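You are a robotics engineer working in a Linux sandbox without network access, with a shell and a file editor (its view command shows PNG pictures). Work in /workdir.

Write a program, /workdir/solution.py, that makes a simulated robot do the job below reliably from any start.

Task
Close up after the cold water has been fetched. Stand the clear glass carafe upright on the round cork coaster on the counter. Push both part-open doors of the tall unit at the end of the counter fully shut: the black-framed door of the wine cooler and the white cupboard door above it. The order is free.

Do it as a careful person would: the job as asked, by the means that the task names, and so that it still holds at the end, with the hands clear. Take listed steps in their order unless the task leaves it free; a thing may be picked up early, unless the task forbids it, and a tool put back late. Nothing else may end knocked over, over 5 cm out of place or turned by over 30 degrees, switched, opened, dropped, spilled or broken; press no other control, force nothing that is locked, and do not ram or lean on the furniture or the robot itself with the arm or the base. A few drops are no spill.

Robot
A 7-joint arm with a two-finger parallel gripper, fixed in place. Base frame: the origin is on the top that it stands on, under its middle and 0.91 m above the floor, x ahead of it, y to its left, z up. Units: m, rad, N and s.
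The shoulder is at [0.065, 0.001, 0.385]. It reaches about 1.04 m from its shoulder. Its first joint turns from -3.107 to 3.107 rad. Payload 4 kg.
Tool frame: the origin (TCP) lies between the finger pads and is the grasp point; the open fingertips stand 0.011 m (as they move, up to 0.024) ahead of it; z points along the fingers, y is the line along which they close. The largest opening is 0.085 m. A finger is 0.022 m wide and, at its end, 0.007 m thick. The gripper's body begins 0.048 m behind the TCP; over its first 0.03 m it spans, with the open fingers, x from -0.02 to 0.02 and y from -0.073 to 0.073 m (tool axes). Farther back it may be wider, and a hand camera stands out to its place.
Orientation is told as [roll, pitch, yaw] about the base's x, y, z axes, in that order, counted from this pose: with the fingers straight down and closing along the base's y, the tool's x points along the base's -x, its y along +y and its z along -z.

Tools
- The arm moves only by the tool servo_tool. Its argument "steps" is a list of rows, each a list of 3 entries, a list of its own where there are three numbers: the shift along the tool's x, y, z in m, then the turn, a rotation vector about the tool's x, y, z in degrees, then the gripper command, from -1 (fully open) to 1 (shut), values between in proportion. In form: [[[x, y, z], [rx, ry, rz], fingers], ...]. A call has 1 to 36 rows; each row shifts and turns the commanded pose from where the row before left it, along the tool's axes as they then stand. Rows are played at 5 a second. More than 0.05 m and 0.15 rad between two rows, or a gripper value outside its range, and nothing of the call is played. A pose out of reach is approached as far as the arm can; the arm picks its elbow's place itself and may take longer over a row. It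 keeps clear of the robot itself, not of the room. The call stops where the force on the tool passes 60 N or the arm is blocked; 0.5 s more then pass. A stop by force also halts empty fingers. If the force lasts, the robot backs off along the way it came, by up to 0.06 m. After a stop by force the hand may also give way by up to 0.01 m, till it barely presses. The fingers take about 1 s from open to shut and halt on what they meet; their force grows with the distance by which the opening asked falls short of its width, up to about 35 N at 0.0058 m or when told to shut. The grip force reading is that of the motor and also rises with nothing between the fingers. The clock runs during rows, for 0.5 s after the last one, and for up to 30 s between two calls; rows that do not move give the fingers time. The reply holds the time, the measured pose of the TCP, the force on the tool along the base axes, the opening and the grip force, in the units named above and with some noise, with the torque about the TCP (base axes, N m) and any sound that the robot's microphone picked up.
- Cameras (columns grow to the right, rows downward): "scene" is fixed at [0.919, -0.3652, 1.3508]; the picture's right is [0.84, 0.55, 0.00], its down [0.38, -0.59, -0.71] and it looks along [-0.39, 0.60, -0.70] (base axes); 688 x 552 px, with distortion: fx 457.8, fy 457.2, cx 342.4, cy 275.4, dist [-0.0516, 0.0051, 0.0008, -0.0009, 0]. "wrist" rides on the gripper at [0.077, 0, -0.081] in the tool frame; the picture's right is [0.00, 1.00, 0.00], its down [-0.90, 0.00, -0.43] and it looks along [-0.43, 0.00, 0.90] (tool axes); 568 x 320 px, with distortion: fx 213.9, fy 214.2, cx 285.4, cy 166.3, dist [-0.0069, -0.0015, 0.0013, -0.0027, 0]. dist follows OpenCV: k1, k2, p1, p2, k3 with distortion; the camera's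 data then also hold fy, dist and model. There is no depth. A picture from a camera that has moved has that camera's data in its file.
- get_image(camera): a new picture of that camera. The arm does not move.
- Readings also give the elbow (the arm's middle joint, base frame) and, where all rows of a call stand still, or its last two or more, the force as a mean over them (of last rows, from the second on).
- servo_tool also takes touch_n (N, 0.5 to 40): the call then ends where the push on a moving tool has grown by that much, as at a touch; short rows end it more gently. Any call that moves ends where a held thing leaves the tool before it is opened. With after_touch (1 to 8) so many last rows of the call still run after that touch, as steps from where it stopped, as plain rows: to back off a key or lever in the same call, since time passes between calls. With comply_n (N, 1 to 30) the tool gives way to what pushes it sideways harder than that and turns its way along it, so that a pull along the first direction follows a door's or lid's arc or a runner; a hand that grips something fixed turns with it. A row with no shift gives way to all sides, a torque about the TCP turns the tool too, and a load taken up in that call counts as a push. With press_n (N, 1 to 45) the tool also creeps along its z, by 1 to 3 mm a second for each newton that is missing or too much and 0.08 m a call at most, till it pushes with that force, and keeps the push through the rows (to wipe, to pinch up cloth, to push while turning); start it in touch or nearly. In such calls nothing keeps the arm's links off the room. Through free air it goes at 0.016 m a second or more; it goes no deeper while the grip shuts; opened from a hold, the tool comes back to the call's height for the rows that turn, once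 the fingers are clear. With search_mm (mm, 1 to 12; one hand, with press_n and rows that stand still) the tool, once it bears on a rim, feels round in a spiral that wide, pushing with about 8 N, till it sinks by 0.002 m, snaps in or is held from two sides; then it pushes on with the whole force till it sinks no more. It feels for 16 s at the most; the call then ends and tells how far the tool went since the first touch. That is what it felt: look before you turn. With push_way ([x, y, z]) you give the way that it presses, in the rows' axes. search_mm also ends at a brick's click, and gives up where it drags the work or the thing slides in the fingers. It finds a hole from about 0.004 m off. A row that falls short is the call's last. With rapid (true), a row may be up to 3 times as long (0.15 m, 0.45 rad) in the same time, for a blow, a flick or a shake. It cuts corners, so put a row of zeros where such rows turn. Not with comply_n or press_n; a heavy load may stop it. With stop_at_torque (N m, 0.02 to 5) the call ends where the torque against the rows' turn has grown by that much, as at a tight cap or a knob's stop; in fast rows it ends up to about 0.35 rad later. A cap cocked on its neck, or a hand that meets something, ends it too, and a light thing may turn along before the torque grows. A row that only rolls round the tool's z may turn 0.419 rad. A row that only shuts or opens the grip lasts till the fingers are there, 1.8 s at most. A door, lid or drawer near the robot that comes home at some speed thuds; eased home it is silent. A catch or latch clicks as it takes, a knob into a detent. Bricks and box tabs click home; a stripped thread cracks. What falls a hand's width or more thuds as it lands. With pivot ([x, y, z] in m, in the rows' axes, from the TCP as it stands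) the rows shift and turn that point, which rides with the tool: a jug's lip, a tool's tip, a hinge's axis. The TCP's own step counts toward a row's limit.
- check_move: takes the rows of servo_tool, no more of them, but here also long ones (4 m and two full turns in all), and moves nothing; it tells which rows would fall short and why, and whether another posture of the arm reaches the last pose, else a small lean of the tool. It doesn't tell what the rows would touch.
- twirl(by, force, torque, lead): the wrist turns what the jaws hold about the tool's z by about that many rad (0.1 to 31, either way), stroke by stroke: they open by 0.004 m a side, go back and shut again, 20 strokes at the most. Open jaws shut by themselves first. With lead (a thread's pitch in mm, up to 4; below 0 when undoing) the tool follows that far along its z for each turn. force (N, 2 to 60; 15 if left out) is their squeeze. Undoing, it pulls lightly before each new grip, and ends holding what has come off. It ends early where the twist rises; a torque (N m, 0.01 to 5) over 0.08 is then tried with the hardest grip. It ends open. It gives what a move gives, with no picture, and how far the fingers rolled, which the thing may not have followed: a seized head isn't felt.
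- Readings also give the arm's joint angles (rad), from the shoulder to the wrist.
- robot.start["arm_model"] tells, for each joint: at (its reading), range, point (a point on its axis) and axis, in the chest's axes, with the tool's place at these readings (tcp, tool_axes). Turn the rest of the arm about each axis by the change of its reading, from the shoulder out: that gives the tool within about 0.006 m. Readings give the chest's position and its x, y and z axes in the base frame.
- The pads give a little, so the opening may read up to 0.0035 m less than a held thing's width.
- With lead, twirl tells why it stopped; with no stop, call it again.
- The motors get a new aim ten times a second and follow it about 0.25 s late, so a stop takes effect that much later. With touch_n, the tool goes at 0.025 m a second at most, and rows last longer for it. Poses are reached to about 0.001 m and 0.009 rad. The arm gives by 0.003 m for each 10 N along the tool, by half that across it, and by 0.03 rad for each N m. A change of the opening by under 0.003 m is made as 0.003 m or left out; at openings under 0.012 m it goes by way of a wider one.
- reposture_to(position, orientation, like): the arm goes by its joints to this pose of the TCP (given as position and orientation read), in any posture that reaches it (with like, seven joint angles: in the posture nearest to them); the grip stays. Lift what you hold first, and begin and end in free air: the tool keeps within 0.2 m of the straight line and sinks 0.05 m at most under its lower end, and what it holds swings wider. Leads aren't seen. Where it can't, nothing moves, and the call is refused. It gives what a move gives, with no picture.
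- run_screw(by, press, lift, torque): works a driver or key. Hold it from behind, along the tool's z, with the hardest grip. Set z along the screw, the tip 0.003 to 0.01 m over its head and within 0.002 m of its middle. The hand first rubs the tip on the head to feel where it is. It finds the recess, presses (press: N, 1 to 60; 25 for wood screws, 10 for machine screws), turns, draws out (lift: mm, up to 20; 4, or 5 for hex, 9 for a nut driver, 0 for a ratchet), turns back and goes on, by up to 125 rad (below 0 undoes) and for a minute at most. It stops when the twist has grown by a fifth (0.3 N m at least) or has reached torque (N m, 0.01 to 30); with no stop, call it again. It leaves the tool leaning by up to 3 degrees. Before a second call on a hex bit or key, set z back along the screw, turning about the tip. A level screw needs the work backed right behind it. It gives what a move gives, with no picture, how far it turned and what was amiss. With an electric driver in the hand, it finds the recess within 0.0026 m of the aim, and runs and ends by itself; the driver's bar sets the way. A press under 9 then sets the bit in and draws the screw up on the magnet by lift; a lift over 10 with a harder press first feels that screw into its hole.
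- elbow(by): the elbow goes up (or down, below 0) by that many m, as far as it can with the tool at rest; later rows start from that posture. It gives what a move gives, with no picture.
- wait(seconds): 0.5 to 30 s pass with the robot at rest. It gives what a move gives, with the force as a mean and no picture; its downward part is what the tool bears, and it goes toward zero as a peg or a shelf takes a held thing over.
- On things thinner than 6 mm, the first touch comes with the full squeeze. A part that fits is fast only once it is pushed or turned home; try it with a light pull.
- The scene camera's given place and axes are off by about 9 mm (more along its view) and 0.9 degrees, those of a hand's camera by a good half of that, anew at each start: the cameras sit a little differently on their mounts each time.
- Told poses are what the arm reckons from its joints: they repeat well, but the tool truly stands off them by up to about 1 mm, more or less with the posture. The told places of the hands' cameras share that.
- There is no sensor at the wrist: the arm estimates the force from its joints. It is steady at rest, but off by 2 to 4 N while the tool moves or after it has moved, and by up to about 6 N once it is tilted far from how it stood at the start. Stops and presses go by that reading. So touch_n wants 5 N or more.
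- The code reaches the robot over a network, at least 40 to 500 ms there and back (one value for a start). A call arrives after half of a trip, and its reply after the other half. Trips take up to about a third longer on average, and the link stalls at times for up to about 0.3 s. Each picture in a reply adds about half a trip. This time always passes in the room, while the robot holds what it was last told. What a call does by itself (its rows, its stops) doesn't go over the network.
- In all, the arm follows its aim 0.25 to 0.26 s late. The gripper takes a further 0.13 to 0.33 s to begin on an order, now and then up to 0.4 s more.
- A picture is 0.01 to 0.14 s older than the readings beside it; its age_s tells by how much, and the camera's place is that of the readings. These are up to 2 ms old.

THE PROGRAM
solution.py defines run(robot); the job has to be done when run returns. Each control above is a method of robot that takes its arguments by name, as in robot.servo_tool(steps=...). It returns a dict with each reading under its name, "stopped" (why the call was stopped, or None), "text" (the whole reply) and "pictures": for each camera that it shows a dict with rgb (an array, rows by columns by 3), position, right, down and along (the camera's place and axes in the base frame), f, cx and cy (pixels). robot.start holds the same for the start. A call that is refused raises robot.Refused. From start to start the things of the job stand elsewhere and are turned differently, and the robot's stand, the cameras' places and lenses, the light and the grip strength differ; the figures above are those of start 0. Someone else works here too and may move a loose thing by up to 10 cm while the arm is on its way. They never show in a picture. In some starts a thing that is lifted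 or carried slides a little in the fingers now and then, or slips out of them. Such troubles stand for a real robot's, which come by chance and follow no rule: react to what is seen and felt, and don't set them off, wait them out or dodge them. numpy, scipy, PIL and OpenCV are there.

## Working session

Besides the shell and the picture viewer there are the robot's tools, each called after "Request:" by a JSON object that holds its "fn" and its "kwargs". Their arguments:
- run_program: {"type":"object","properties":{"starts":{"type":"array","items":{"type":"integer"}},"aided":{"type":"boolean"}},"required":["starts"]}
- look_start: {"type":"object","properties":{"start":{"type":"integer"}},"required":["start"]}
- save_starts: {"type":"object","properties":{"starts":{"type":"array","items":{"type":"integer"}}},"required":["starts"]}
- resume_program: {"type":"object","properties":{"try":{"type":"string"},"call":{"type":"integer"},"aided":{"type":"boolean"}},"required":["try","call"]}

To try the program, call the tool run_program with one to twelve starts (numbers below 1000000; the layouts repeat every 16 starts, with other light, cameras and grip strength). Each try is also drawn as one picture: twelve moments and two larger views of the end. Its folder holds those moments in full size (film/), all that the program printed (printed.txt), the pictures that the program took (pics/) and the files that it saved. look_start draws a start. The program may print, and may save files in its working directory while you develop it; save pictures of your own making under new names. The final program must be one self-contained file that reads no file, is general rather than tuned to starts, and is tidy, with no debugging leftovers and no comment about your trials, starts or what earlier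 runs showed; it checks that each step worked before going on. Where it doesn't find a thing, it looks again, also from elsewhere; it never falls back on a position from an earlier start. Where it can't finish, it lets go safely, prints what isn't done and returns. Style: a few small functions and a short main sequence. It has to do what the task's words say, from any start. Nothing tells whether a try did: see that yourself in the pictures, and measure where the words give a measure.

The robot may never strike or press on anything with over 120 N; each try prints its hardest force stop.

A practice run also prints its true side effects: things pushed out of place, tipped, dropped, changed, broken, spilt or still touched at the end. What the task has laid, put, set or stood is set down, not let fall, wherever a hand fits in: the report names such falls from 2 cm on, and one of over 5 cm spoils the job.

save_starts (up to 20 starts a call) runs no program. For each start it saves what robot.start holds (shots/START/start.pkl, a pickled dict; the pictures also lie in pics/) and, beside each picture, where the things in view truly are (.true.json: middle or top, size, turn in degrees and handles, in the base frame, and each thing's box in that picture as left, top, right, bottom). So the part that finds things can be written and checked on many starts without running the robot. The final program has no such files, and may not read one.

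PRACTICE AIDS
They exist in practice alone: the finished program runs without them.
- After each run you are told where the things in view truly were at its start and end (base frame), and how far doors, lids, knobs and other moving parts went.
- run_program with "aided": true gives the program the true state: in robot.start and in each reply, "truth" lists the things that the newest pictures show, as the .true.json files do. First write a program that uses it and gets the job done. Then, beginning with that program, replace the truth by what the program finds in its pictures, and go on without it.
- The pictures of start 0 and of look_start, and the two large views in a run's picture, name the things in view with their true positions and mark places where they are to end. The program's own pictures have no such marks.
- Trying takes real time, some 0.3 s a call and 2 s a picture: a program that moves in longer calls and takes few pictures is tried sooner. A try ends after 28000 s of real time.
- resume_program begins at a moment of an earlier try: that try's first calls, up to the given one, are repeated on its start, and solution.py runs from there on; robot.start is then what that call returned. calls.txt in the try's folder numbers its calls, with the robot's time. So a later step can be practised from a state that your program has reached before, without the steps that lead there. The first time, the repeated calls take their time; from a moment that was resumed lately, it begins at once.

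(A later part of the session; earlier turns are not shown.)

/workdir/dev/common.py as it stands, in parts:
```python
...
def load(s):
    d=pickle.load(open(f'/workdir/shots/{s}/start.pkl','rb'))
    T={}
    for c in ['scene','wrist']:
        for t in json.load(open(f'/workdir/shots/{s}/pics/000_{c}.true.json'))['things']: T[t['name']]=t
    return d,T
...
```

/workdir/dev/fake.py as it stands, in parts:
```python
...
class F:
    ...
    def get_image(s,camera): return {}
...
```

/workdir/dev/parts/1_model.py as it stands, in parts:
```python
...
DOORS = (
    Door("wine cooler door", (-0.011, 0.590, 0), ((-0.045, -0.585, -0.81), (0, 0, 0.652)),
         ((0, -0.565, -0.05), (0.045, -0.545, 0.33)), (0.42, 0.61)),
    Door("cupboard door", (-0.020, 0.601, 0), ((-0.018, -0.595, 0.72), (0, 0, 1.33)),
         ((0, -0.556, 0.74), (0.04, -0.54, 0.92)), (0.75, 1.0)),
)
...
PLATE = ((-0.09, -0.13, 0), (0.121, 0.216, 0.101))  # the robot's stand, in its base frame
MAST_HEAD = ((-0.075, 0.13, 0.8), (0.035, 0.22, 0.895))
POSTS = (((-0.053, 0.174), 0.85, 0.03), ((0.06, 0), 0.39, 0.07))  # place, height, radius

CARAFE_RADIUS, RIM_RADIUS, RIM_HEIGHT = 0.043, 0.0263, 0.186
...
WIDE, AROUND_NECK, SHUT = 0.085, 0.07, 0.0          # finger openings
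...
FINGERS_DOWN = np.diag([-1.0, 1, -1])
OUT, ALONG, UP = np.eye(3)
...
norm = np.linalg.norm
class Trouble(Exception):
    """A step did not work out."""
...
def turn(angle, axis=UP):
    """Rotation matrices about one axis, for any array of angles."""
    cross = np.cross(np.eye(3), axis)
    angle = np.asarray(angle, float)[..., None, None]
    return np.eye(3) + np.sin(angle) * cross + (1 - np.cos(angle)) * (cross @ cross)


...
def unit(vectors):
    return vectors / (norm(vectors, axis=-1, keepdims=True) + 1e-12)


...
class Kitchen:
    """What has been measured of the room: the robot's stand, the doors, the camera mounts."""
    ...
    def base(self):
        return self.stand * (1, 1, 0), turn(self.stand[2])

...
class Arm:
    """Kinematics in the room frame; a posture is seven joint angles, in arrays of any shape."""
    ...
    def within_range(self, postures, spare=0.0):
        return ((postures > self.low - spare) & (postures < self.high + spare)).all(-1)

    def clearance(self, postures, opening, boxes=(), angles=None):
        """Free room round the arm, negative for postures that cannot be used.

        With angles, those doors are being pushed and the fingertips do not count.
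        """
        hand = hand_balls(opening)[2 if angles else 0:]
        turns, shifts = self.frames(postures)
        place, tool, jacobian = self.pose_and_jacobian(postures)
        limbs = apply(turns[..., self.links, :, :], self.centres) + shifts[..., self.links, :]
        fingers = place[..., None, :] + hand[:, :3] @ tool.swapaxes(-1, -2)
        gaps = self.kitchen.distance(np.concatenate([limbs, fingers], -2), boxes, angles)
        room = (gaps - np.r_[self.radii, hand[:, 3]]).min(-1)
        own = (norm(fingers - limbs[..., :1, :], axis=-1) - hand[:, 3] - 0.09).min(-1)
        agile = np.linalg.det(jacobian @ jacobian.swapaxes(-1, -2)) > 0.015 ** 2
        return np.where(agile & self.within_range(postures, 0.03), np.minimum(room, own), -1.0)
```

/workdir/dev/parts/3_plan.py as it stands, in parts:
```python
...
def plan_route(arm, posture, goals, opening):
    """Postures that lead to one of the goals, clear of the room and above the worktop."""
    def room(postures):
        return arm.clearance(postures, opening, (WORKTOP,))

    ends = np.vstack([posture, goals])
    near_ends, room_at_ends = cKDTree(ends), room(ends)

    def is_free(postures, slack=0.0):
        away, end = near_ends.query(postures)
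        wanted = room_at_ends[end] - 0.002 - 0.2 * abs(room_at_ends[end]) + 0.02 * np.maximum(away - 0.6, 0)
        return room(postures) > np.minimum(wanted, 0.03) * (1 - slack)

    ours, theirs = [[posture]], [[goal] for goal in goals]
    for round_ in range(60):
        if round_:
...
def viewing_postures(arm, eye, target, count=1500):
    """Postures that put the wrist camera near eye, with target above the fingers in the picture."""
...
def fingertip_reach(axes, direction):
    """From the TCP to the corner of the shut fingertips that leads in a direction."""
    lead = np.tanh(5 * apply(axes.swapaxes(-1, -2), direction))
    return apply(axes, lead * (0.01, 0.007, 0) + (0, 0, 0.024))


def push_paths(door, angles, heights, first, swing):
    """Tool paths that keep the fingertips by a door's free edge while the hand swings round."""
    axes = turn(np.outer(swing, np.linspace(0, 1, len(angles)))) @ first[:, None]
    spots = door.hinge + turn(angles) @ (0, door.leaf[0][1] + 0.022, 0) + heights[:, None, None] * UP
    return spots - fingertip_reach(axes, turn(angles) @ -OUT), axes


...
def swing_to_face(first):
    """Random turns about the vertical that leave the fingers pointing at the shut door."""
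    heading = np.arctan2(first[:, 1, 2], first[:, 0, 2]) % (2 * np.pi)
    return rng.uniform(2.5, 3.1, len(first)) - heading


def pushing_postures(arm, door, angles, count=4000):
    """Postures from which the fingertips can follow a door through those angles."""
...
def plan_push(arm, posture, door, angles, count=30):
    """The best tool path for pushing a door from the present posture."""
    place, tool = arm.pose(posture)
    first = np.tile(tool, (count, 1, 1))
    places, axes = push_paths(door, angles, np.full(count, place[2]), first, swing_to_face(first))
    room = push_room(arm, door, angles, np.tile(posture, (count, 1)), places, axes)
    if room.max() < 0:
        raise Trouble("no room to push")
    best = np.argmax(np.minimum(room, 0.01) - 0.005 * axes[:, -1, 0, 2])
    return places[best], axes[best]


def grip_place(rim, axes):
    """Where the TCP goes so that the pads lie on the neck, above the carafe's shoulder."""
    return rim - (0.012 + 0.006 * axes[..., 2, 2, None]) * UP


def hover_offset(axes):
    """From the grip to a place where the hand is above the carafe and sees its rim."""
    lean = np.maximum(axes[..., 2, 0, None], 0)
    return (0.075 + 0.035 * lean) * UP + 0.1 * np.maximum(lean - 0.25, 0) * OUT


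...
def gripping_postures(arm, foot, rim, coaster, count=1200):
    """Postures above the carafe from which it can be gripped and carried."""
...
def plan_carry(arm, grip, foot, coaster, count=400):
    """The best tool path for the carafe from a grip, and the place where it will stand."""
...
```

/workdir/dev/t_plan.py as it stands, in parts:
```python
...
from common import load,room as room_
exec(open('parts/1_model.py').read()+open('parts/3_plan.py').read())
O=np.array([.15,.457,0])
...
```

View /workdir/start0/pics/000_scene.png

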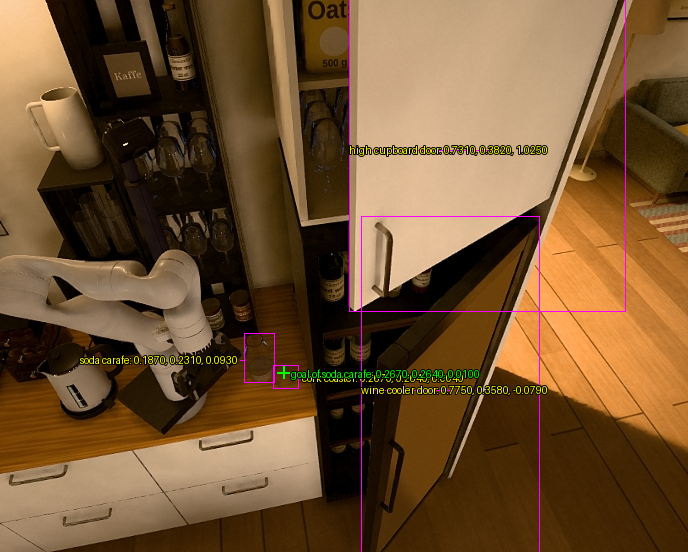

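View /workdir/dev/m_scene0.png

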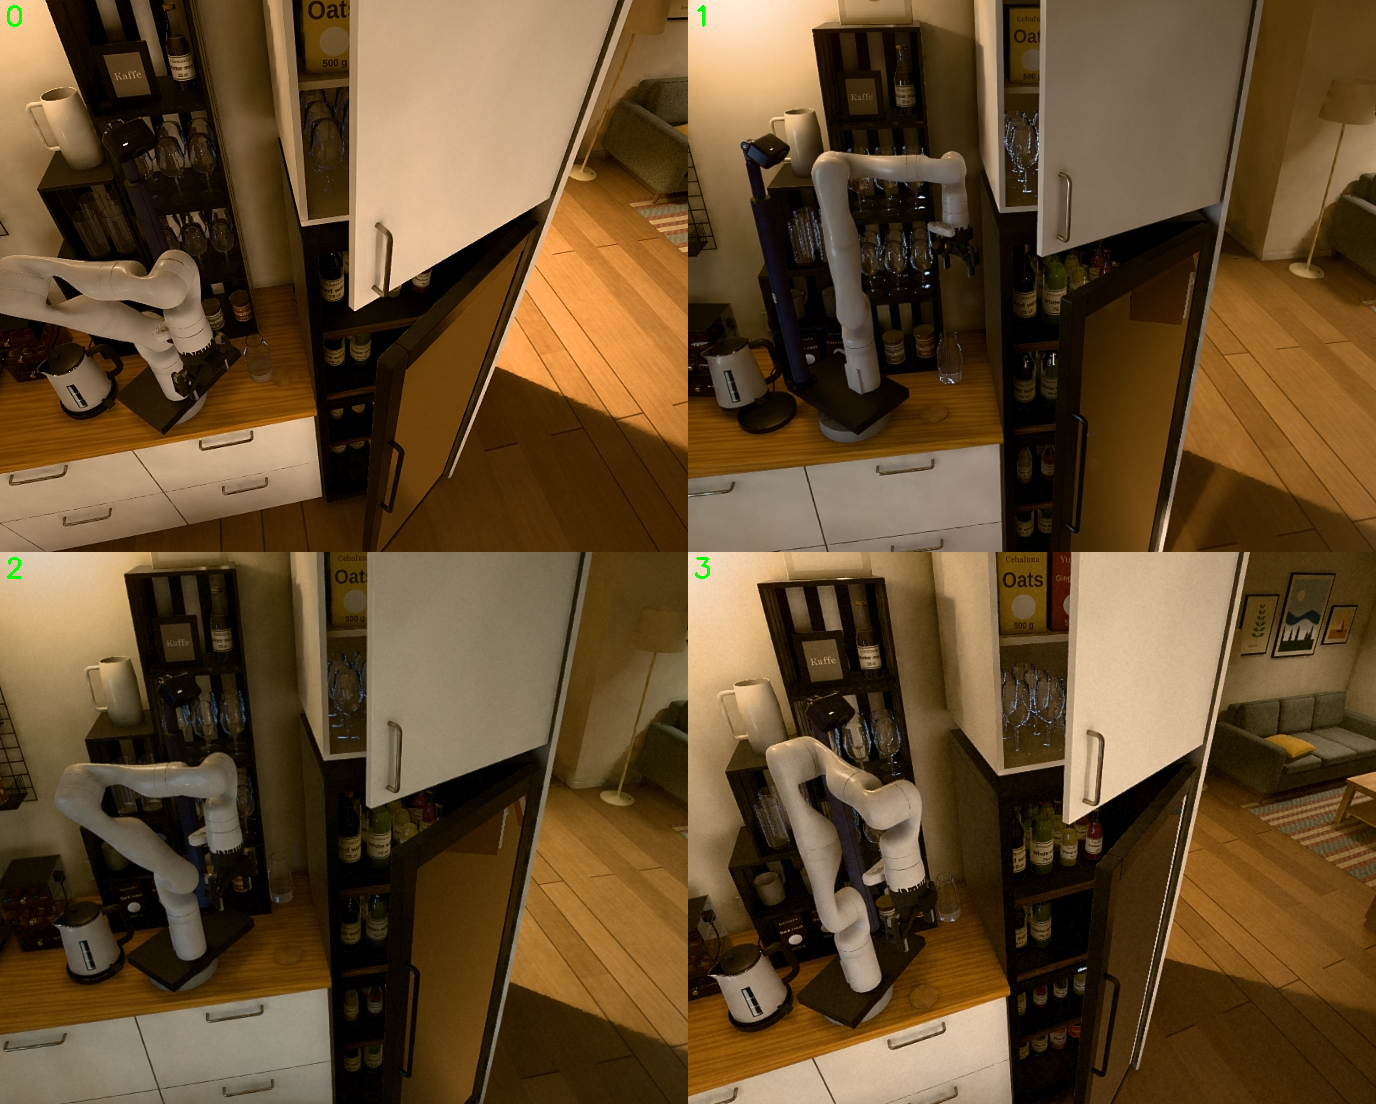

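View /workdir/dev/m_wrist.png

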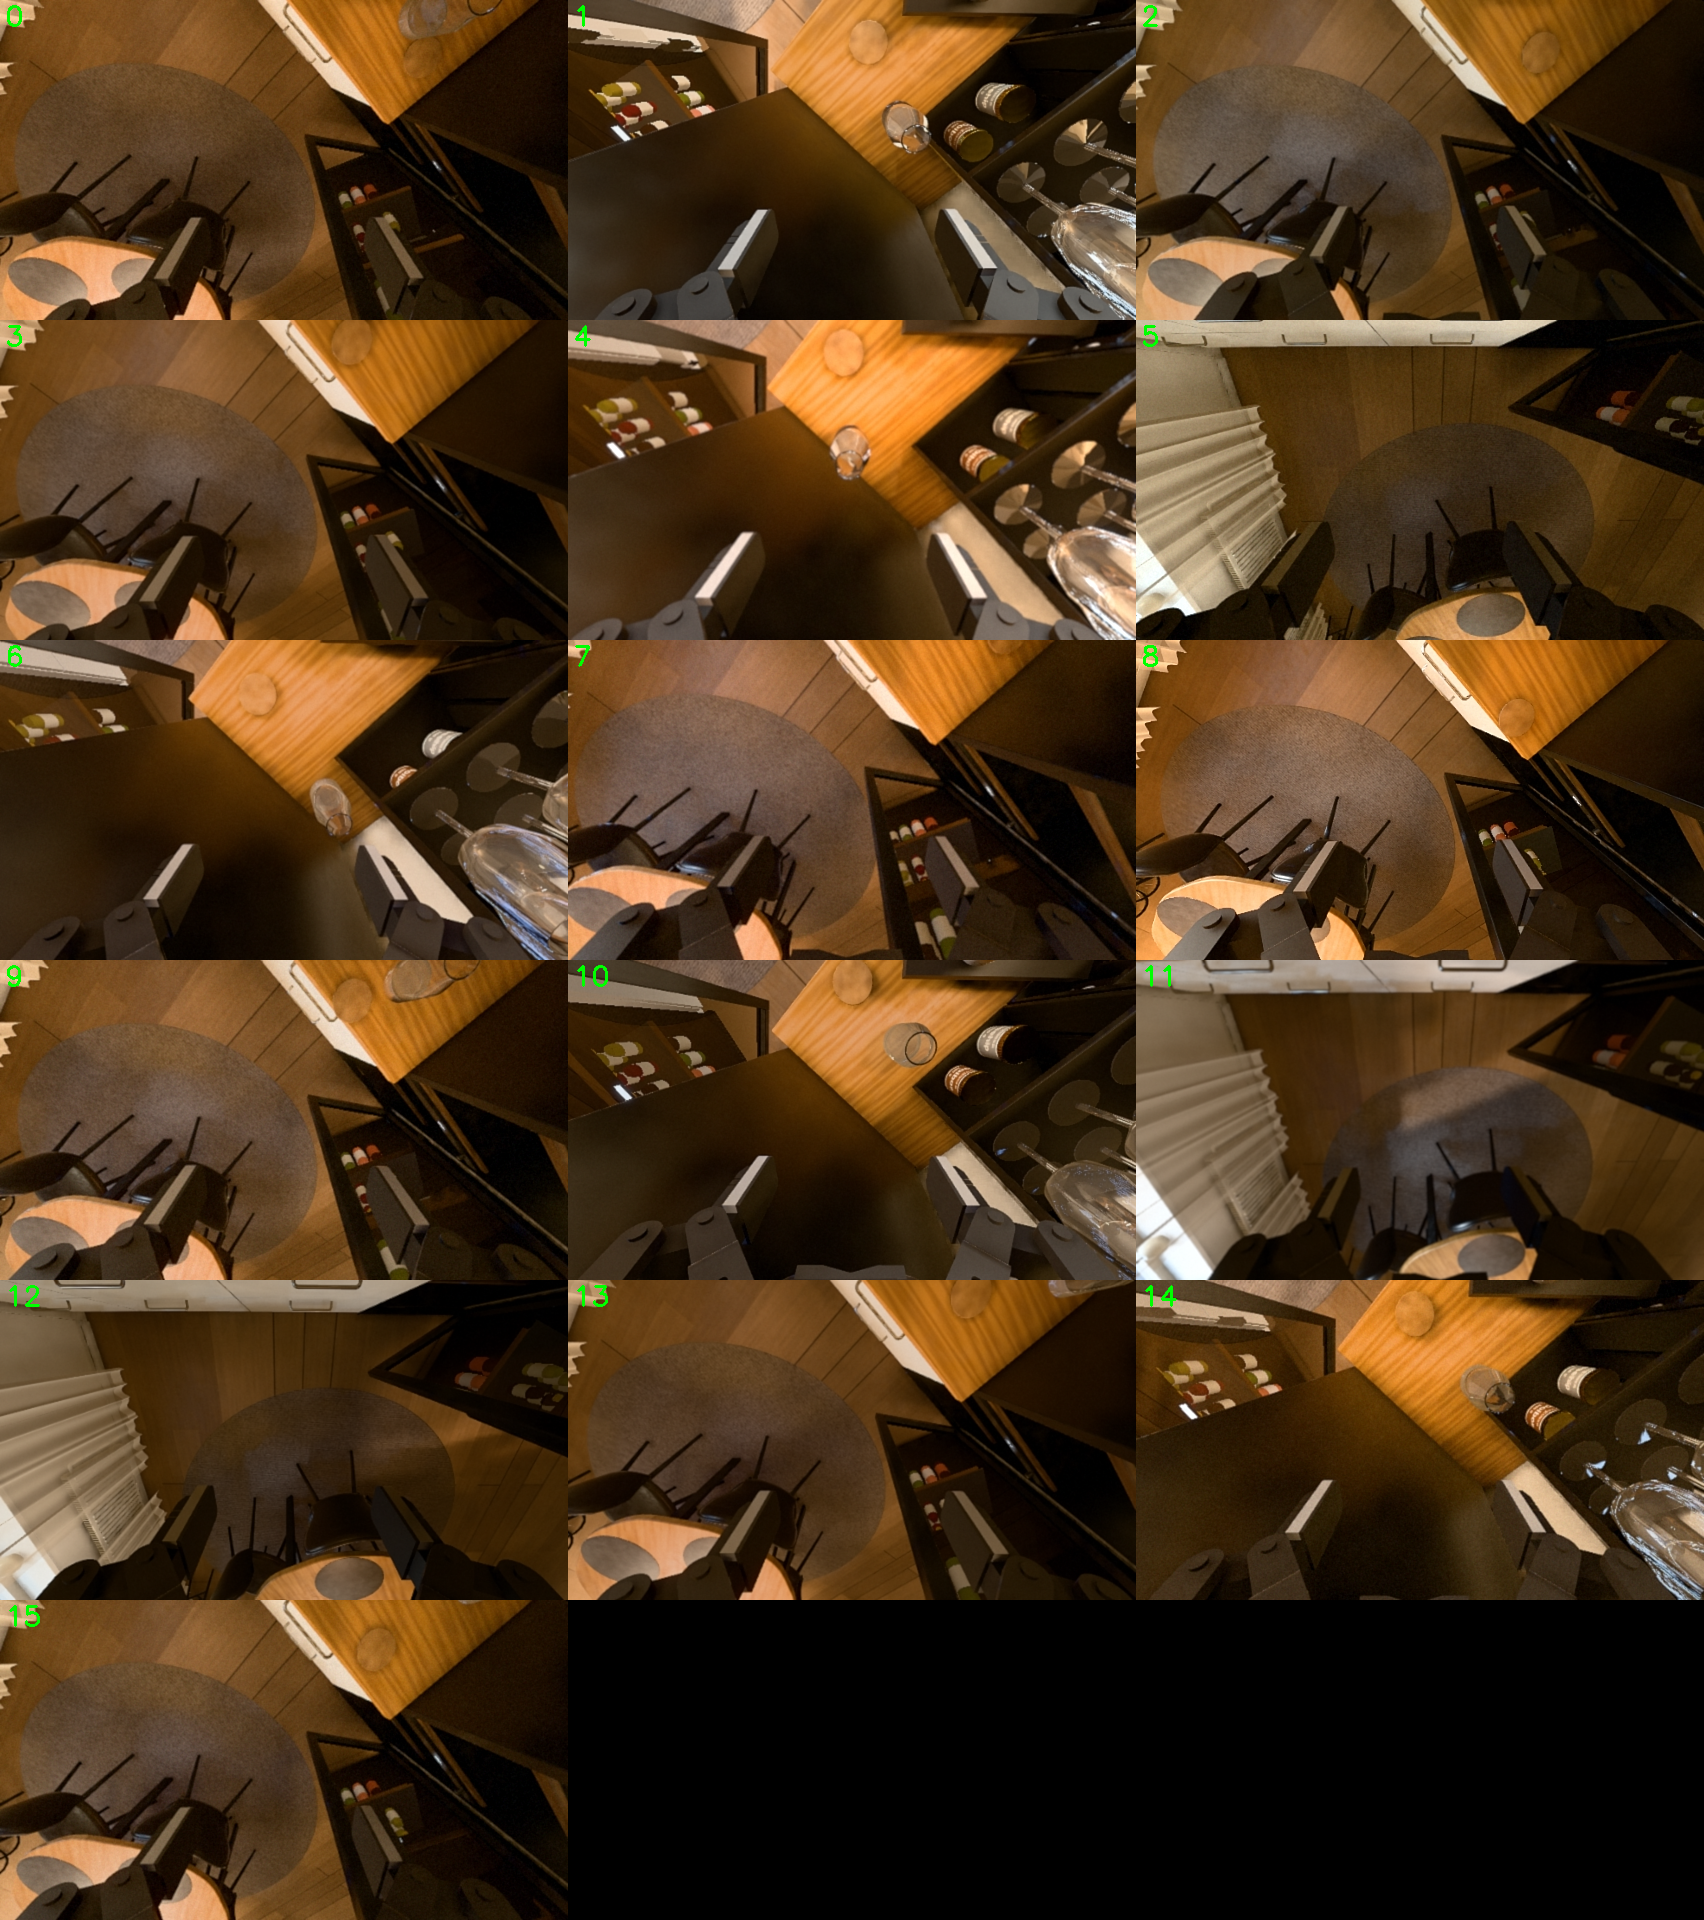

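```bash
cd /workdir/dev
python3 - <<'E'
s=open('parts/1_model.py').read()
s=s.replace("MAST_HEAD = ((-0.075, 0.13, 0.8), (0.035, 0.22, 0.895))","MAST_HEAD = ((-0.075, 0.115, 0.8), (0.025, 0.235, 0.9))").replace("(-0.053, 0.174)","(-0.054, 0.17)")
open('parts/1_model.py','w').write(s)
s=open('parts/3_plan.py').read()
s=s.replace("""    places, axes = push_paths(door, angles, np.full(count, place[2]), first, swing_to_face(first))
""","""    height = (place + fingertip_reach(tool, turn(angles[0]) @ -OUT))[2]
    places, axes = push_paths(door, angles, np.full(count, height), first, swing_to_face(first))
""")
open('parts/3_plan.py','w').write(s)
E
cat > parts/4_move.py <<'E'


# ---------------------------------------------------------------- moving

def rows_through(place, tool, places, axes, opening, stride):
    """Servo rows from one pose through further poses, with a pause at each sharp corner."""
    rows, last = [], np.zeros(6)
    fingers = 1 - 2 * opening / WIDE
    for next_place, next_tool in zip(places, axes):
        spin = Rotation.from_matrix(tool.T @ next_tool).as_rotvec()
        heading = unit(np.r_[next_place - place, 0.3 * tool @ spin])
        if rows and heading @ last < 0.7:
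            rows.append([[0, 0, 0], [0, 0, 0], fingers])
        parts = int(max(norm(next_place - place), norm(spin) / 3) / stride) + 1
        for share in np.arange(parts) / parts:
            shift = (next_place - place) @ tool @ Rotation.from_rotvec(share * spin).as_matrix()
            rows.append([(shift / parts).tolist(), np.degrees(spin / parts).tolist(), fingers])
        place, tool, last = next_place, next_tool, heading
    return rows


class Worker:
    """The robot with its latest readings and what it knows of the kitchen."""

    def __init__(self, robot):
        self.robot, self.reading, self.opening = robot, robot.start, WIDE
        self.kitchen = Kitchen()
        self.arm = Arm(robot.start, self.kitchen)

    def posture(self):
        return np.array(self.reading["joint angles"])

    def pose(self):
        origin, axes = self.kitchen.base()
        tool = Rotation.from_euler("xyz", self.reading["orientation"]).as_matrix() @ FINGERS_DOWN
        return origin + axes @ self.reading["position"], axes @ tool

    def follow(self, places, axes, stride=0.045, **options):
        """Take the tool through poses; tells whether it got there without being stopped."""
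        rows = rows_through(*self.pose(), places, axes, self.opening, stride)
        for i in range(0, len(rows), 36):
            self.reading = self.robot.servo_tool(steps=rows[i:i + 36], **options)
            if self.reading["stopped"]:
                return False
        return True

    def shift(self, by, stride=0.015, **options):
        place, tool = self.pose()
        return self.follow([place + by], [tool], stride, **options)

    def set_fingers(self, opening):
        self.opening = opening
        self.reading = self.robot.servo_tool(steps=[[[0, 0, 0], [0, 0, 0], 1 - 2 * opening / WIDE]] * 4)

    def go(self, goals):
        """Go through free air to one of these postures, planning anew if the arm strays."""
        for _ in range(6):
            route = plan_route(self.arm, self.posture(), goals, self.opening)
            for leg in np.array_split(route, len(route) // 16 + 1):
                if not self.follow(*self.arm.pose(leg)):
                    raise Trouble("the arm was stopped on its way")
                if norm(self.posture() - leg[-1]) > 0.05:
                    break
            else:
                return
        raise Trouble("the arm does not keep to its route")
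E
cat > tail_aided1.py <<'E'

import pickle
class Spy:
    def __init__(s,r): s.r=r;s.start=r.start;s.Refused=r.Refused;s.log=[];s.tag=''
    def __getattr__(s,n):
        def f(**k):
            o=getattr(s.r,n)(**k);s.log.append((s.tag,n,k,o));return o
        return f
def room_(T):
    h=T['high cupboard door']; p=np.array(h['pivot']); hd=np.array(h['handles'][0])
    a=np.arctan2(*(hd-p)[1::-1])-np.radians(h['now']-25)-np.arctan2(0.575-1.058,0.391-0.13)
    a=np.radians(round(np.degrees(a)/5)*5)
    R=turn(a); return R,p-R@np.array([0.13,1.058,0.72]),a
def run(robot):
    robot=Spy(robot)
    try: run2(robot)
    except Trouble as e: print('TROUBLE',robot.tag,e,robot.log[-1][3]['text'])
    finally: pickle.dump((robot.start,robot.log),open('log.pkl','wb'))
def run2(robot):
    w=Worker(robot);k=w.kitchen;arm=w.arm;O=np.array([.15,.457,0])
    T={t['name']:t for t in robot.start['truth']};R,t,a=room_(T);k.stand=np.r_[(R.T@-t-O)[:2],-a];k.angles={DOORS[0]:np.radians(35),DOORS[1]:np.radians(25)}
    f=lambda n:(R.T@(T[n]['centre']-t)-O)*(1,1,0)
    def pic(c='wrist'):
        r=robot.get_image(camera=c);T.update({t['name']:t for t in r['truth']})
    def say(n): print(n,w.pose()[0].round(4),(k.base()[1]@w.reading['contact_force']).round(1),w.reading['finger_gap'],w.reading['stopped'],w.reading['clock'])
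    for i,(e,g) in enumerate([((.08,-.12,.5),(-.22,-.11,0)),((.13,-.08,.3),(-.35,-.08,.05)),((-.12,-.11,.43),(-.28,-.1,0))]):
        robot.tag='view%d'%i; w.go(viewing_postures(arm,np.array(e),np.array(g))); pic()
    pic('scene')
    w.set_fingers(SHUT)
    for door in DOORS:
        robot.tag=door.name
        A=np.linspace(k.angles[door]+.1,.03,20)
        w.go(pushing_postures(arm,door,A)); pic()
        P,X=plan_push(arm,w.posture(),door,A)
        for i in range(0,20,5):
            w.follow(P[i:i+5],X[i:i+5],.012); say('push')
        pic()
        w.shift(-.035*OUT,.002,touch_n=12);say('touch');p,x=w.pose();print('tip',(p+fingertip_reach(x,-OUT)-door.hinge).round(4));pic()
        print([(n,v['now']) for n,v in T.items() if 'door' in n and 'now' in v])
        w.shift(.06*OUT);pic();k.angles[door]=0
        print([(n,v['now']) for n,v in T.items() if 'door' in n and 'now' in v])
    pic('scene')
    for it in range(2):
        robot.tag='view';w.set_fingers(AROUND_NECK)
        w.go(viewing_postures(arm,np.array((-.12,-.11,.43)),np.array((-.28,-.1,0)))); pic()
        foot,co=f('soda carafe'),f('cork coaster')+.007*UP
        robot.tag='hover';w.go(gripping_postures(arm,foot,foot+RIM_HEIGHT*UP,co));pic()
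        foot,co=f('soda carafe'),f('cork coaster')+.007*UP
        p,X=w.pose();g=grip_place(foot+RIM_HEIGHT*UP,X);print('pitch',np.degrees(np.arcsin(X[2,0])))
        robot.tag='down';w.follow([g+hover_offset(X),g+.55*hover_offset(X)],[X,X],.01,touch_n=10);pic();w.follow([g],[X],.01,touch_n=10);say('down');pic()
        robot.tag='grip';w.set_fingers(SHUT);say('grip');pic()
        P,Xs,goal=plan_carry(arm,w.posture(),foot,co)
        robot.tag='carry'
        for a,b in((0,1),(1,9),(9,17),(17,25)):
            w.follow(P[a:b],Xs[a:b],.012);pic()
        say('above');print(T['soda carafe'])
        robot.tag='set';w.shift(-.035*UP,.002,touch_n=8);say('set');pic()
        robot.tag='open';w.set_fingers(AROUND_NECK);pic()
        robot.tag='left';w.shift(hover_offset(w.pose()[1]));pic()
        if goal[2]>0: break
    robot.tag='end';w.go(viewing_postures(arm,np.array((-.12,-.11,.43)),np.array((-.28,-.1,0)))); pic()
E
cat parts/1_model.py parts/3_plan.py parts/4_move.py tail_aided1.py > ../solution.py; python3 -c "exec(open('../solution.py').read())"
```

```text
(no output)
```

Request:
{"fn": "run_program", "kwargs": {"starts": [0], "aided": true}}

```text
start 0: the program ran to its end; ended at 139 s after 49 calls; force stops 0; side effects: none; picture: runs/008_start0/film.png
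truly, at the start (base frame, m): soda carafe middle [0.187, 0.231, 0.093], turned -80.0 degrees; cork coaster middle [0.267, 0.264, 0.004], turned -9.0 degrees; high cupboard door middle [0.731, 0.382, 1.025], turned to 25.0 degrees (shut 0.0, open 100.0); wine cooler door middle [0.775, 0.358, -0.079], turned to 35.0 degrees (shut 0.0, open 105.0)
truly, at the end (base frame, m): soda carafe middle [0.187, 0.231, 0.093], turned -80.0 degrees; cork coaster middle [0.267, 0.264, 0.004], turned -9.0 degrees; high cupboard door middle [0.625, 0.454, 1.025], turned to -0.0 degrees (shut 0.0, open 100.0); wine cooler door middle [0.623, 0.446, -0.079], turned to -0.0 degrees (shut 0.0, open 105.0)
truly, parts that move: high cupboard door turns from 0 (shut) to 100 (open) degrees: 25 at the start, -0 to 25 on the way, -0 at the end; wine cooler door turns from 0 (shut) to 105 (open) degrees: 35 at the start, -0 to 35 on the way, -0 at the end
push [0.3159 0.104  0.4169] [ 3.1 -1.3 -1. ] 0.0 None 71.0
push [0.2279 0.0646 0.4166] [ 2.8 -0.8 -0.9] 0.0 None 73.8
push [0.1322 0.0421 0.4173] [ 2.  -0.8 -0.6] 0.0 None 76.6
push [0.0323 0.0268 0.4212] [ 1.4  0.1 -0.6] 0.0 None 79.4
touch [0.0145 0.0265 0.421 ] [ 1.3  0.5 -1. ] 0.0 stopped in row 14: the force on the tool changed by as much as was asked; the commanded pose now lies on the row's line, as far along as the tool got 83.5
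tip [-0.0007 -0.5631  0.4205]
[('high cupboard door', 25.0), ('wine cooler door', -0.0)]
[('high cupboard door', 25.0), ('wine cooler door', -0.0)]
push [0.2374 0.0608 0.8975] [ 4.  -1.3 -0.9] 0.0 None 120.6
push [0.1701 0.0396 0.897 ] [ 2.6 -1.3 -0.5] 0.0 None 123.4
push [0.0981 0.0291 0.8966] [ 2.3 -0.3 -0.5] 0.0 None 126.2
push [0.0229 0.0275 0.8956] [ 1.9 -1.1  0.3] 0.0 None 129.0
touch [0.0041 0.0276 0.8956] [ 2.1 -0.  -0.7] 0.0 stopped in row 16: the force on the tool changed by as much as was asked; the commanded pose now lies on the row's line, as far along as the tool got 133.4
tip [-0.0017 -0.572   0.8921]
[('high cupboard door', -0.0), ('wine cooler door', -0.0)]
[('high cupboard door', -0.0), ('wine cooler door', -0.0)]
TROUBLE view no clear way for the arm clock: 139.1
position: [0.4757, 0.2088, 0.8948]
orientation: [1.56, -1.028, 0.36]
contact_force: [0.4, -0.4, 0.4]
mean force: [0.45, -0.44, 0.38]
ft_torque: [-0.04, -0.13, -0.11]
finger_gap: 0.07
grasp_force: 0.1
joint angles: [2.934, -0.808, 2.086, 0.033, 2.234, -1.946, 0.213]
elbow: [0.3569, -0.0469, 0.68]
joints allow a turn about the tool's z of: [3.316, -2.793]
chest position: [-0.0, 0.0, 0.3849]
chest axes: [[1.0, 0.0, 0.0], [0.0, 1.0, 0.0], [0.0, 0.0, 1.0]]
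```

View /workdir/runs/008_start0/film.png

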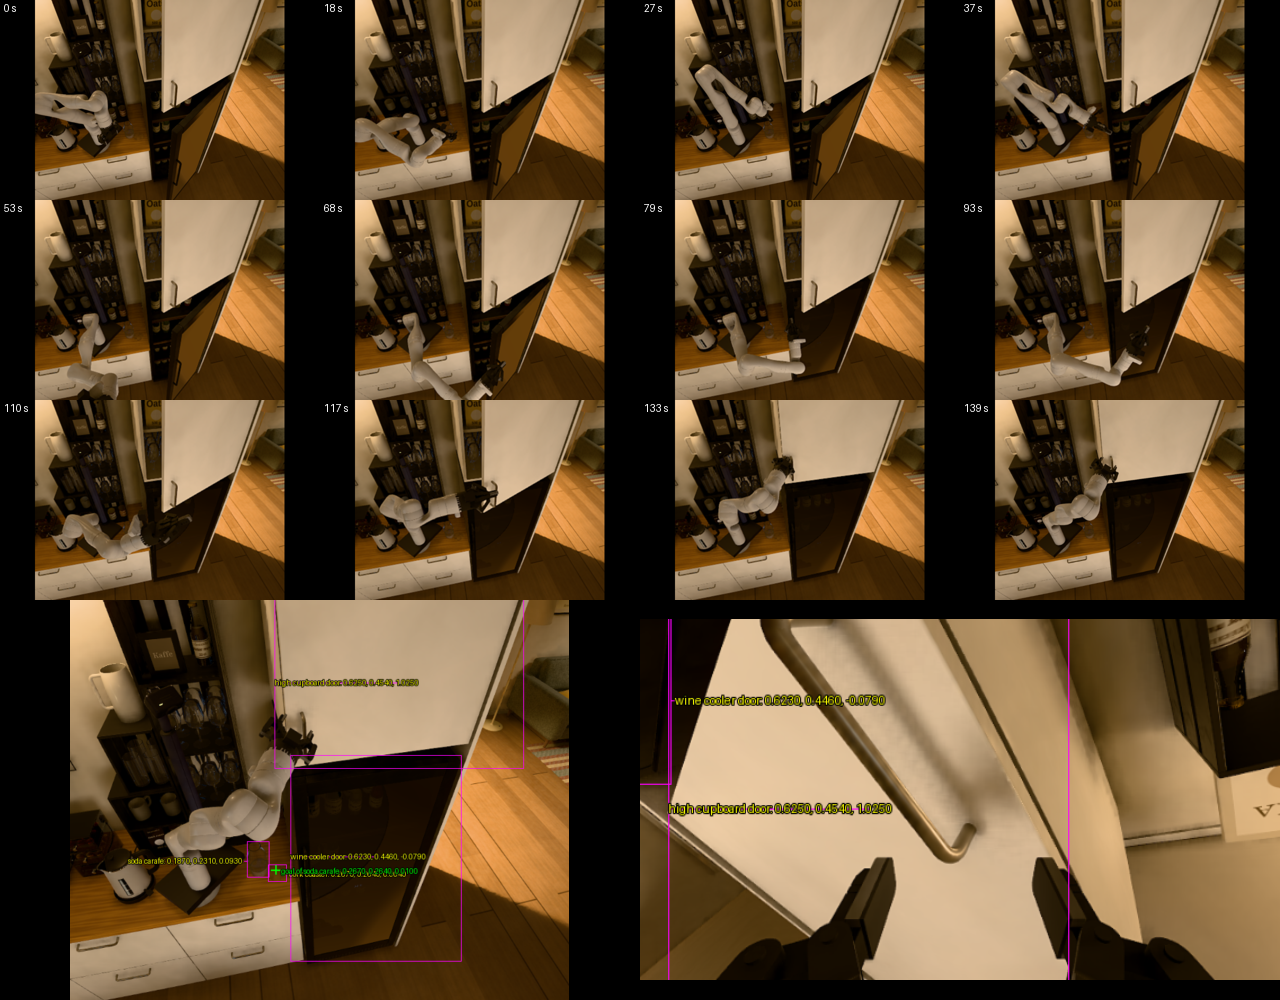

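```bash
cd /workdir; cat runs/008_start0/calls.txt | cut -c1-150 | head -60; python3 - <<'E'
import pickle
st,log=pickle.load(open('runs/008_start0/log.pkl','rb'))
for tag,n,k,o in log:
    if o.get('stopped'): print(o['text']); print(list(o.keys()))
E
```

```text
1 4.1 s servo_tool
2 7.5 s servo_tool
3 7.8 s get_image
4 12.2 s servo_tool
5 12.5 s get_image
6 18.3 s servo_tool
7 22.3 s servo_tool
8 26.7 s servo_tool
9 27.0 s get_image
10 27.4 s get_image
11 30.3 s servo_tool
12 36.6 s servo_tool
13 40.6 s servo_tool
14 45.3 s servo_tool
15 49.1 s servo_tool
16 52.7 s servo_tool
17 56.3 s servo_tool
18 60.3 s servo_tool
19 63.9 s servo_tool
20 67.7 s servo_tool
21 68.0 s get_image
22 71.0 s servo_tool
23 73.8 s servo_tool
24 76.6 s servo_tool
25 79.4 s servo_tool
26 79.7 s get_image
27 83.5 s servo_tool
28 83.8 s get_image
29 85.7 s servo_tool
30 86.0 s get_image
31 92.6 s servo_tool
32 96.6 s servo_tool
33 100.6 s servo_tool
34 105.0 s servo_tool
35 109.6 s servo_tool
36 113.3 s servo_tool
37 117.3 s servo_tool
38 117.6 s get_image
39 120.6 s servo_tool
40 123.4 s servo_tool
41 126.2 s servo_tool
42 129.0 s servo_tool
43 129.3 s get_image
44 133.4 s servo_tool
45 133.7 s get_image
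46 135.4 s servo_tool
47 135.7 s get_image
48 136.1 s get_image
49 139.1 s servo_tool
clock: 83.5
position: [0.4582, 0.2254, 0.421]
orientation: [-2.236, 0.904, -2.963]
contact_force: [1.3, -0.6, -1.0]
ft_torque: [0.29, -0.19, -0.05]
finger_gap: 0.0
grasp_force: 28.3
joint angles: [2.649, -1.492, 2.025, 1.299, 2.564, -1.712, -1.737]
elbow: [0.4359, -0.1849, 0.424]
joints allow a turn about the tool's z of: [1.571, -5.236]
chest position: [-0.0, 0.0, 0.3849]
chest axes: [[1.0, 0.0, 0.0], [0.0, 1.0, 0.0], [0.0, 0.0, 1.0]]
stopped in row 14: the force on the tool changed by as much as was asked; the commanded pose now lies on the row's line, as far along as the tool got
['stopped', 'text', 'clock', 'position', 'orientation', 'contact_force', 'ft_torque', 'finger_gap', 'grasp_force', 'joint angles', 'elbow', "joints allow a turn about the tool's z of", 'chest position', 'chest axes', 'stopped in row 14', 'truth', 'pictures']
clock: 133.4
position: [0.4516, 0.2335, 0.8956]
orientation: [1.553, -1.028, 0.359]
contact_force: [1.5, -1.5, -0.7]
ft_torque: [0.15, -0.17, -0.06]
finger_gap: 0.0
grasp_force: 28.3
joint angles: [2.724, -0.672, 2.033, 0.483, 2.185, -1.768, 0.417]
elbow: [0.3011, -0.091, 0.7181]
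joints allow a turn about the tool's z of: [3.491, -2.618]
chest position: [-0.0, 0.0, 0.3849]
chest axes: [[1.0, 0.0, 0.0], [0.0, 1.0, 0.0], [0.0, 0.0, 1.0]]
stopped in row 16: the force on the tool changed by as much as was asked; the commanded pose now lies on the row's line, as far along as the tool got
['stopped', 'text', 'clock', 'position', 'orientation', 'contact_force', 'ft_torque', 'finger_gap', 'grasp_force', 'joint angles', 'elbow', "joints allow a turn about the tool's z of", 'chest position', 'chest axes', 'stopped in row 16', 'truth', 'pictures']
```

```bash
cd /workdir/dev
python3 - <<'E'
s=open('parts/1_model.py').read()
s=s.replace("""        return np.where(agile & self.within_range(postures, 0.03), np.minimum(room, own), -1.0)""","""        return np.minimum(room, own * (agile & self.within_range(postures, 0.03)))""")
s=s.replace("Free room round the arm, negative for postures that cannot be used.","Free room round the arm; there is none near a joint limit or a singular posture.")
open('parts/1_model.py','w').write(s)
s=open('parts/3_plan.py').read()
s=s.replace("""    near_ends, room_at_ends = cKDTree(ends), room(ends)
""","""    near_ends, at_ends = cKDTree(ends), room(ends)
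    at_ends = np.where(at_ends > 0, np.maximum(0.8 * at_ends - 0.002, 0), at_ends - 0.002)
""").replace("""        wanted = room_at_ends[end] - 0.002 - 0.2 * abs(room_at_ends[end]) + 0.02 * np.maximum(away - 0.6, 0)
        return room(postures) > np.minimum(wanted, 0.03) * (1 - slack)
""","""        wanted = np.minimum(at_ends[end] + 0.02 * np.maximum(away - 0.6, 0), 0.03)
        return room(postures) > wanted - slack * abs(wanted)
""").replace("if room.max() < 0:\n        raise Trouble(\"no room to push\")","if room.max() <= 0:\n        raise Trouble(\"no room to push\")")
open('parts/3_plan.py','w').write(s)
s=open('tail_aided1.py').read()
s=s.replace("w.shift(.06*OUT);pic()","w.follow(P[:-6:-1],X[:-6:-1],.02);pic()").replace("; say('push')","").replace("        print([(n,v['now']) for n,v in T.items() if 'door' in n and 'now' in v])\n","").replace("w.reading['stopped'],w.reading['clock'])","(w.reading['stopped'] or '')[:40],w.reading['clock'])").replace(";print(T['soda carafe'])","")
open('tail_aided1.py','w').write(s)
E
cat parts/1_model.py parts/3_plan.py parts/4_move.py tail_aided1.py > ../solution.py; python3 -c "exec(open('../solution.py').read())"
```

```text
(no output)
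```

Request:
{"fn": "run_program", "kwargs": {"starts": [0,1,2,3], "aided": true}}

```text
start 0: the program ran to its end; ended at 194 s after 78 calls; force stops 0; side effects: none; picture: runs/009_start0/film.png
truly, at the start (base frame, m): soda carafe middle [0.187, 0.231, 0.093], turned -80.0 degrees; cork coaster middle [0.267, 0.264, 0.004], turned -9.0 degrees; high cupboard door middle [0.731, 0.382, 1.025], turned to 25.0 degrees (shut 0.0, open 100.0); wine cooler door middle [0.775, 0.358, -0.079], turned to 35.0 degrees (shut 0.0, open 105.0)
truly, at the end (base frame, m): soda carafe middle [0.269, 0.265, 0.1], turned -103.0 degrees; cork coaster middle [0.267, 0.264, 0.004], turned -9.0 degrees; high cupboard door middle [0.625, 0.454, 1.025], turned to -0.0 degrees (shut 0.0, open 100.0); wine cooler door middle [0.623, 0.446, -0.079], turned to -0.0 degrees (shut 0.0, open 105.0); wine glass middle [-0.014, 0.361, 0.392], turned 45.0 degrees; wine glass middle [-0.074, 0.301, 0.392], turned 45.0 degrees; wine glass middle [-0.134, 0.24, 0.392], turned 45.0 degrees; caddy lid middle [-0.034, 0.391, 0.109], turned 45.0 degrees; wine glass middle [-0.081, 0.428, 0.392], turned 45.0 degrees
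truly, parts that move: high cupboard door turns from 0 (shut) to 100 (open) degrees: 25 at the start, -0 to 25 on the way, -0 at the end; wine cooler door turns from 0 (shut) to 105 (open) degrees: 35 at the start, -0 to 35 on the way, -0 at the end
touch [0.0137 0.0289 0.5094] [ 2.2 -1.2  0.5] 0.0 stopped in row 15: the force on the tool 78.4
tip [-4.000e-04 -5.618e-01  5.068e-01]
touch [0.0032 0.0291 0.7502] [ 1.5 -0.8  0. ] 0.0 stopped in row 15: the force on the tool 117.7
tip [-0.0016 -0.5727  0.7504]
pitch 39.41949630500064
down [-0.1807 -0.1614  0.1783] [-0.4  0.8 -0.2] 0.07  166.3
grip [-0.1807 -0.1605  0.1785] [-0.4  1.1  0.2] 0.0561  168.9
above [-0.1475 -0.0802  0.209 ] [ 0.1 -0.2 -6. ] 0.0557  180.0
set [-0.1478 -0.0797  0.1863] [ 0.9 -0.9 -3. ] 0.0557 stopped in row 14: the force on the tool 184.1

start 1: the program ran to its end; ended at 248 s after 88 calls; force stops 0; side effects: none; picture: runs/009_start1/film.png
truly, at the start (base frame, m): soda carafe middle [0.333, -0.11, 0.093], turned 17.0 degrees; cork coaster middle [0.163, -0.191, 0.004], turned -18.0 degrees; high cupboard door middle [0.382, -0.731, 1.025], turned to 25.0 degrees (shut 0.0, open 100.0); wine cooler door middle [0.358, -0.775, -0.079], turned to 35.0 degrees (shut 0.0, open 105.0); red wine bottle middle [0.446, -0.345, 0.412], turned -41.0 degrees; red wine bottle middle [0.515, -0.28, 0.412], turned -51.0 degrees; wine glass middle [0.361, 0.014, 0.392], turned -45.0 degrees; wine glass middle [0.301, 0.074, 0.392], turned -45.0 degrees; white wine bottle middle [0.516, -0.414, 0.412], turned -35.0 degrees; wine glass middle [0.361, 0.014, 0.682], turned -45.0 degrees; white wine bottle middle [0.58, -0.346, 0.412], turned -39.0 degrees; wine glass middle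 [0.428, 0.081, 0.392], turned -45.0 degrees; wine glass middle [0.301, 0.074, 0.682], turned -45.0 degrees; wine glass middle [0.24, 0.134, 0.392], turned -45.0 degrees; wine glass middle [0.368, 0.141, 0.392], turned -45.0 degrees; white wine bottle middle [0.65, -0.28, 0.412], turned -43.0 degrees
truly, at the end (base frame, m): soda carafe middle [0.32, -0.12, 0.093], turned -4.0 degrees; cork coaster middle [0.163, -0.191, 0.004], turned -18.0 degrees; high cupboard door middle [0.454, -0.625, 1.025], turned to -0.0 degrees (shut 0.0, open 100.0); wine cooler door middle [0.446, -0.623, -0.079], turned to -0.0 degrees (shut 0.0, open 105.0); wine glass middle [0.361, 0.014, 0.392], turned -45.0 degrees; wine glass middle [0.301, 0.074, 0.392], turned -45.0 degrees; wine glass middle [0.24, 0.134, 0.392], turned -45.0 degrees; caddy lid middle [0.374, 0.05, 0.109], turned -45.0 degrees; wine glass middle [0.428, 0.081, 0.392], turned -45.0 degrees; caddy lid middle [0.282, 0.114, 0.109], turned -45.0 degrees; wine glass middle [0.368, 0.141, 0.392], turned -45.0 degrees; rooibos caddy middle [0.374, 0.05, 0.063], turned -45.0 degrees; rosehip caddy middle [0.282, 0.114, 0.063], turned -45.0 degrees
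truly, parts that move: high cupboard door turns from 0 (shut) to 100 (open) degrees: 25 at the start, -0 to 25 on the way, -0 at the end; wine cooler door turns from 0 (shut) to 105 (open) degrees: 35 at the start, -0 to 35 on the way, -0 at the end
touch [0.013  0.0283 0.4425] [3.3 6.7 2.9] 0.0 stopped in row 14: the force on the tool 79.6
tip [-4.000e-04 -5.624e-01  4.419e-01]
touch [0.006  0.0282 0.7836] [3.7 5.6 2.9] 0.0 stopped in row 14: the force on the tool 158.5
tip [-4.000e-04 -5.729e-01  7.837e-01]
pitch -23.89234005695532
down [-0.3084 -0.1436  0.1793] [-0.9  2.6  0.8] 0.0705  214.2
grip [-0.3084 -0.1437  0.1797] [-1.1  2.1  0.7] 0.0564  216.5
above [-0.1315 -0.2063  0.2101] [0.3 1.6 0.6] 0.0  228.0
set [-0.1314 -0.2059  0.1742] [-0.1  0.6  1.1] 0.0  232.4

start 2: the program ran to its end; ended at 189 s after 81 calls; force stops 0; side effects: none; picture: runs/009_start2/film.png
truly, at the start (base frame, m): soda carafe middle [0.037, 0.45, 0.093], turned 125.0 degrees; cork coaster middle [0.255, 0.222, 0.004], turned 42.0 degrees; high cupboard door middle [0.731, 0.382, 1.025], turned to 25.0 degrees (shut 0.0, open 100.0); wine cooler door middle [0.775, 0.358, -0.079], turned to 35.0 degrees (shut 0.0, open 105.0)
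truly, at the end (base frame, m): soda carafe middle [0.255, 0.221, 0.1], turned 104.0 degrees; cork coaster middle [0.255, 0.222, 0.004], turned 42.0 degrees; high cupboard door middle [0.625, 0.454, 1.025], turned to -0.0 degrees (shut 0.0, open 100.0); wine cooler door middle [0.623, 0.446, -0.079], turned to -0.0 degrees (shut 0.0, open 105.0); wine glass middle [-0.014, 0.361, 0.392], turned 45.0 degrees; wine glass middle [-0.074, 0.301, 0.392], turned 45.0 degrees; wine glass middle [-0.081, 0.428, 0.392], turned 45.0 degrees; wine glass middle [-0.134, 0.24, 0.392], turned 45.0 degrees; wine glass middle [-0.141, 0.368, 0.392], turned 45.0 degrees; wine glass middle [-0.202, 0.308, 0.392], turned 45.0 degrees; caddy lid middle [-0.12, 0.402, 0.109], turned 45.0 degrees; wine glass middle [-0.014, 0.361, 0.682], turned 45.0 degrees; caddy lid middle [-0.183, 0.31, 0.109], turned 45.0 degrees; wine glass middle [-0.074, 0.301, 0.682], turned 45.0 degrees; rooibos caddy middle [-0.12, 0.402, 0.063], turned 45.0 degrees
truly, parts that move: high cupboard door turns from 0 (shut) to 100 (open) degrees: 25 at the start, -0 to 25 on the way, -0 at the end; wine cooler door turns from 0 (shut) to 105 (open) degrees: 35 at the start, -0 to 35 on the way, -0 at the end
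touch [0.0147 0.0286 0.5309] [ 0.8 -1.8 -4.8] 0.0 stopped in row 14: the force on the tool 75.0
tip [ 0.0008 -0.5626  0.5284]
touch [0.0062 0.0289 0.8476] [ 0.1 -1.5 -4.6] 0.0 stopped in row 15: the force on the tool 105.8
tip [ 5.000e-04 -5.730e-01  8.479e-01]
pitch -10.886198107485642
down [-0.4425 -0.1123  0.1797] [ 0.6 -0.5  0.4] 0.07  162.9
grip [-0.4421 -0.1123  0.1799] [ 0.7 -0.8  0.1] 0.0551  165.3
above [-0.1256 -0.1185  0.2097] [ 0.4 -1.6 -6.9] 0.0551  177.6
set [-0.126  -0.1193  0.1874] [ 0.3 -1.7 -6.1] 0.0551 stopped in row 14: the force on the tool 181.1

start 3: the program ran to its end; ended at 256 s after 110 calls; force stops 0; side effects: none; picture: runs/009_start3/film.png
truly, at the start (base frame, m): soda carafe middle [0.074, 0.429, 0.093], turned -122.0 degrees; cork coaster middle [0.199, 0.078, 0.004], turned 26.0 degrees; high cupboard door middle [0.731, 0.382, 1.025], turned to 25.0 degrees (shut 0.0, open 100.0); wine cooler door middle [0.775, 0.358, -0.079], turned to 35.0 degrees (shut 0.0, open 105.0)
truly, at the end (base frame, m): soda carafe middle [0.197, 0.079, 0.1], turned -125.0 degrees; cork coaster middle [0.199, 0.078, 0.004], turned 26.0 degrees; high cupboard door middle [0.625, 0.454, 1.025], turned to -0.0 degrees (shut 0.0, open 100.0); wine cooler door middle [0.623, 0.446, -0.079], turned to -0.0 degrees (shut 0.0, open 105.0); wine glass middle [-0.014, 0.361, 0.392], turned 45.0 degrees; wine glass middle [-0.074, 0.301, 0.392], turned 45.0 degrees; wine glass middle [-0.134, 0.24, 0.392], turned 45.0 degrees; caddy lid middle [-0.035, 0.39, 0.109], turned 45.0 degrees; wine glass middle [-0.081, 0.428, 0.392], turned 45.0 degrees; caddy lid middle [-0.098, 0.298, 0.109], turned 45.0 degrees
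truly, parts that move: high cupboard door turns from 0 (shut) to 100 (open) degrees: 25 at the start, -0 to 25 on the way, -0 at the end; wine cooler door turns from 0 (shut) to 105 (open) degrees: 35 at the start, -0 to 35 on the way, -0 at the end; kettle lid turns from 0 (shut) to 82 (open) degrees: -0 at the start, -0 to -0 on the way, -0 at the end; kettle switch turns from 0 (shut) to 14 (open) degrees: 0 at the start, 0 to 0 on the way, 0 at the end
touch [0.0155 0.0281 0.6103] [-0.9 -1.8  0. ] 0.0 stopped in row 14: the force on the tool 75.4
tip [ 2.000e-04 -5.628e-01  6.096e-01]
touch [0.005  0.0257 0.7608] [-0.4 -1.8  0.5] 0.0 stopped in row 15: the force on the tool 115.2
tip [-1.000e-04 -5.730e-01  7.628e-01]
pitch -6.703606203030633
down [-0.4013 -0.1009  0.1793] [-0.1 -2.1  0.7] 0.0704  171.5
grip [-0.4008 -0.1009  0.1796] [ 1.5 -0.2  0.4] 0.0557  173.8
above [-0.1948 -0.1382  0.2092] [ 0.6  0.4 -5.9] 0.0557  185.7
set [-0.1954 -0.1384  0.1798] [-0.2  0.2 -5.4] 0.0557 stopped in row 18: the force on the tool 190.3
pitch 75.57313317775562
down [-0.1964 -0.1391  0.1749] [ 0.4 -1.   1.3] 0.0704  226.5
grip [-0.1965 -0.1393  0.175 ] [ 0.3 -1.3  0.1] 0.0557  228.7
above [-0.0648 -0.2624  0.2046] [-0.1 -1.6 -5.9] 0.0557  240.0
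set [-0.066  -0.2617  0.1824] [ 0.4 -1.6 -4.5] 0.0557 stopped in row 14: the force on the tool 243.7
```

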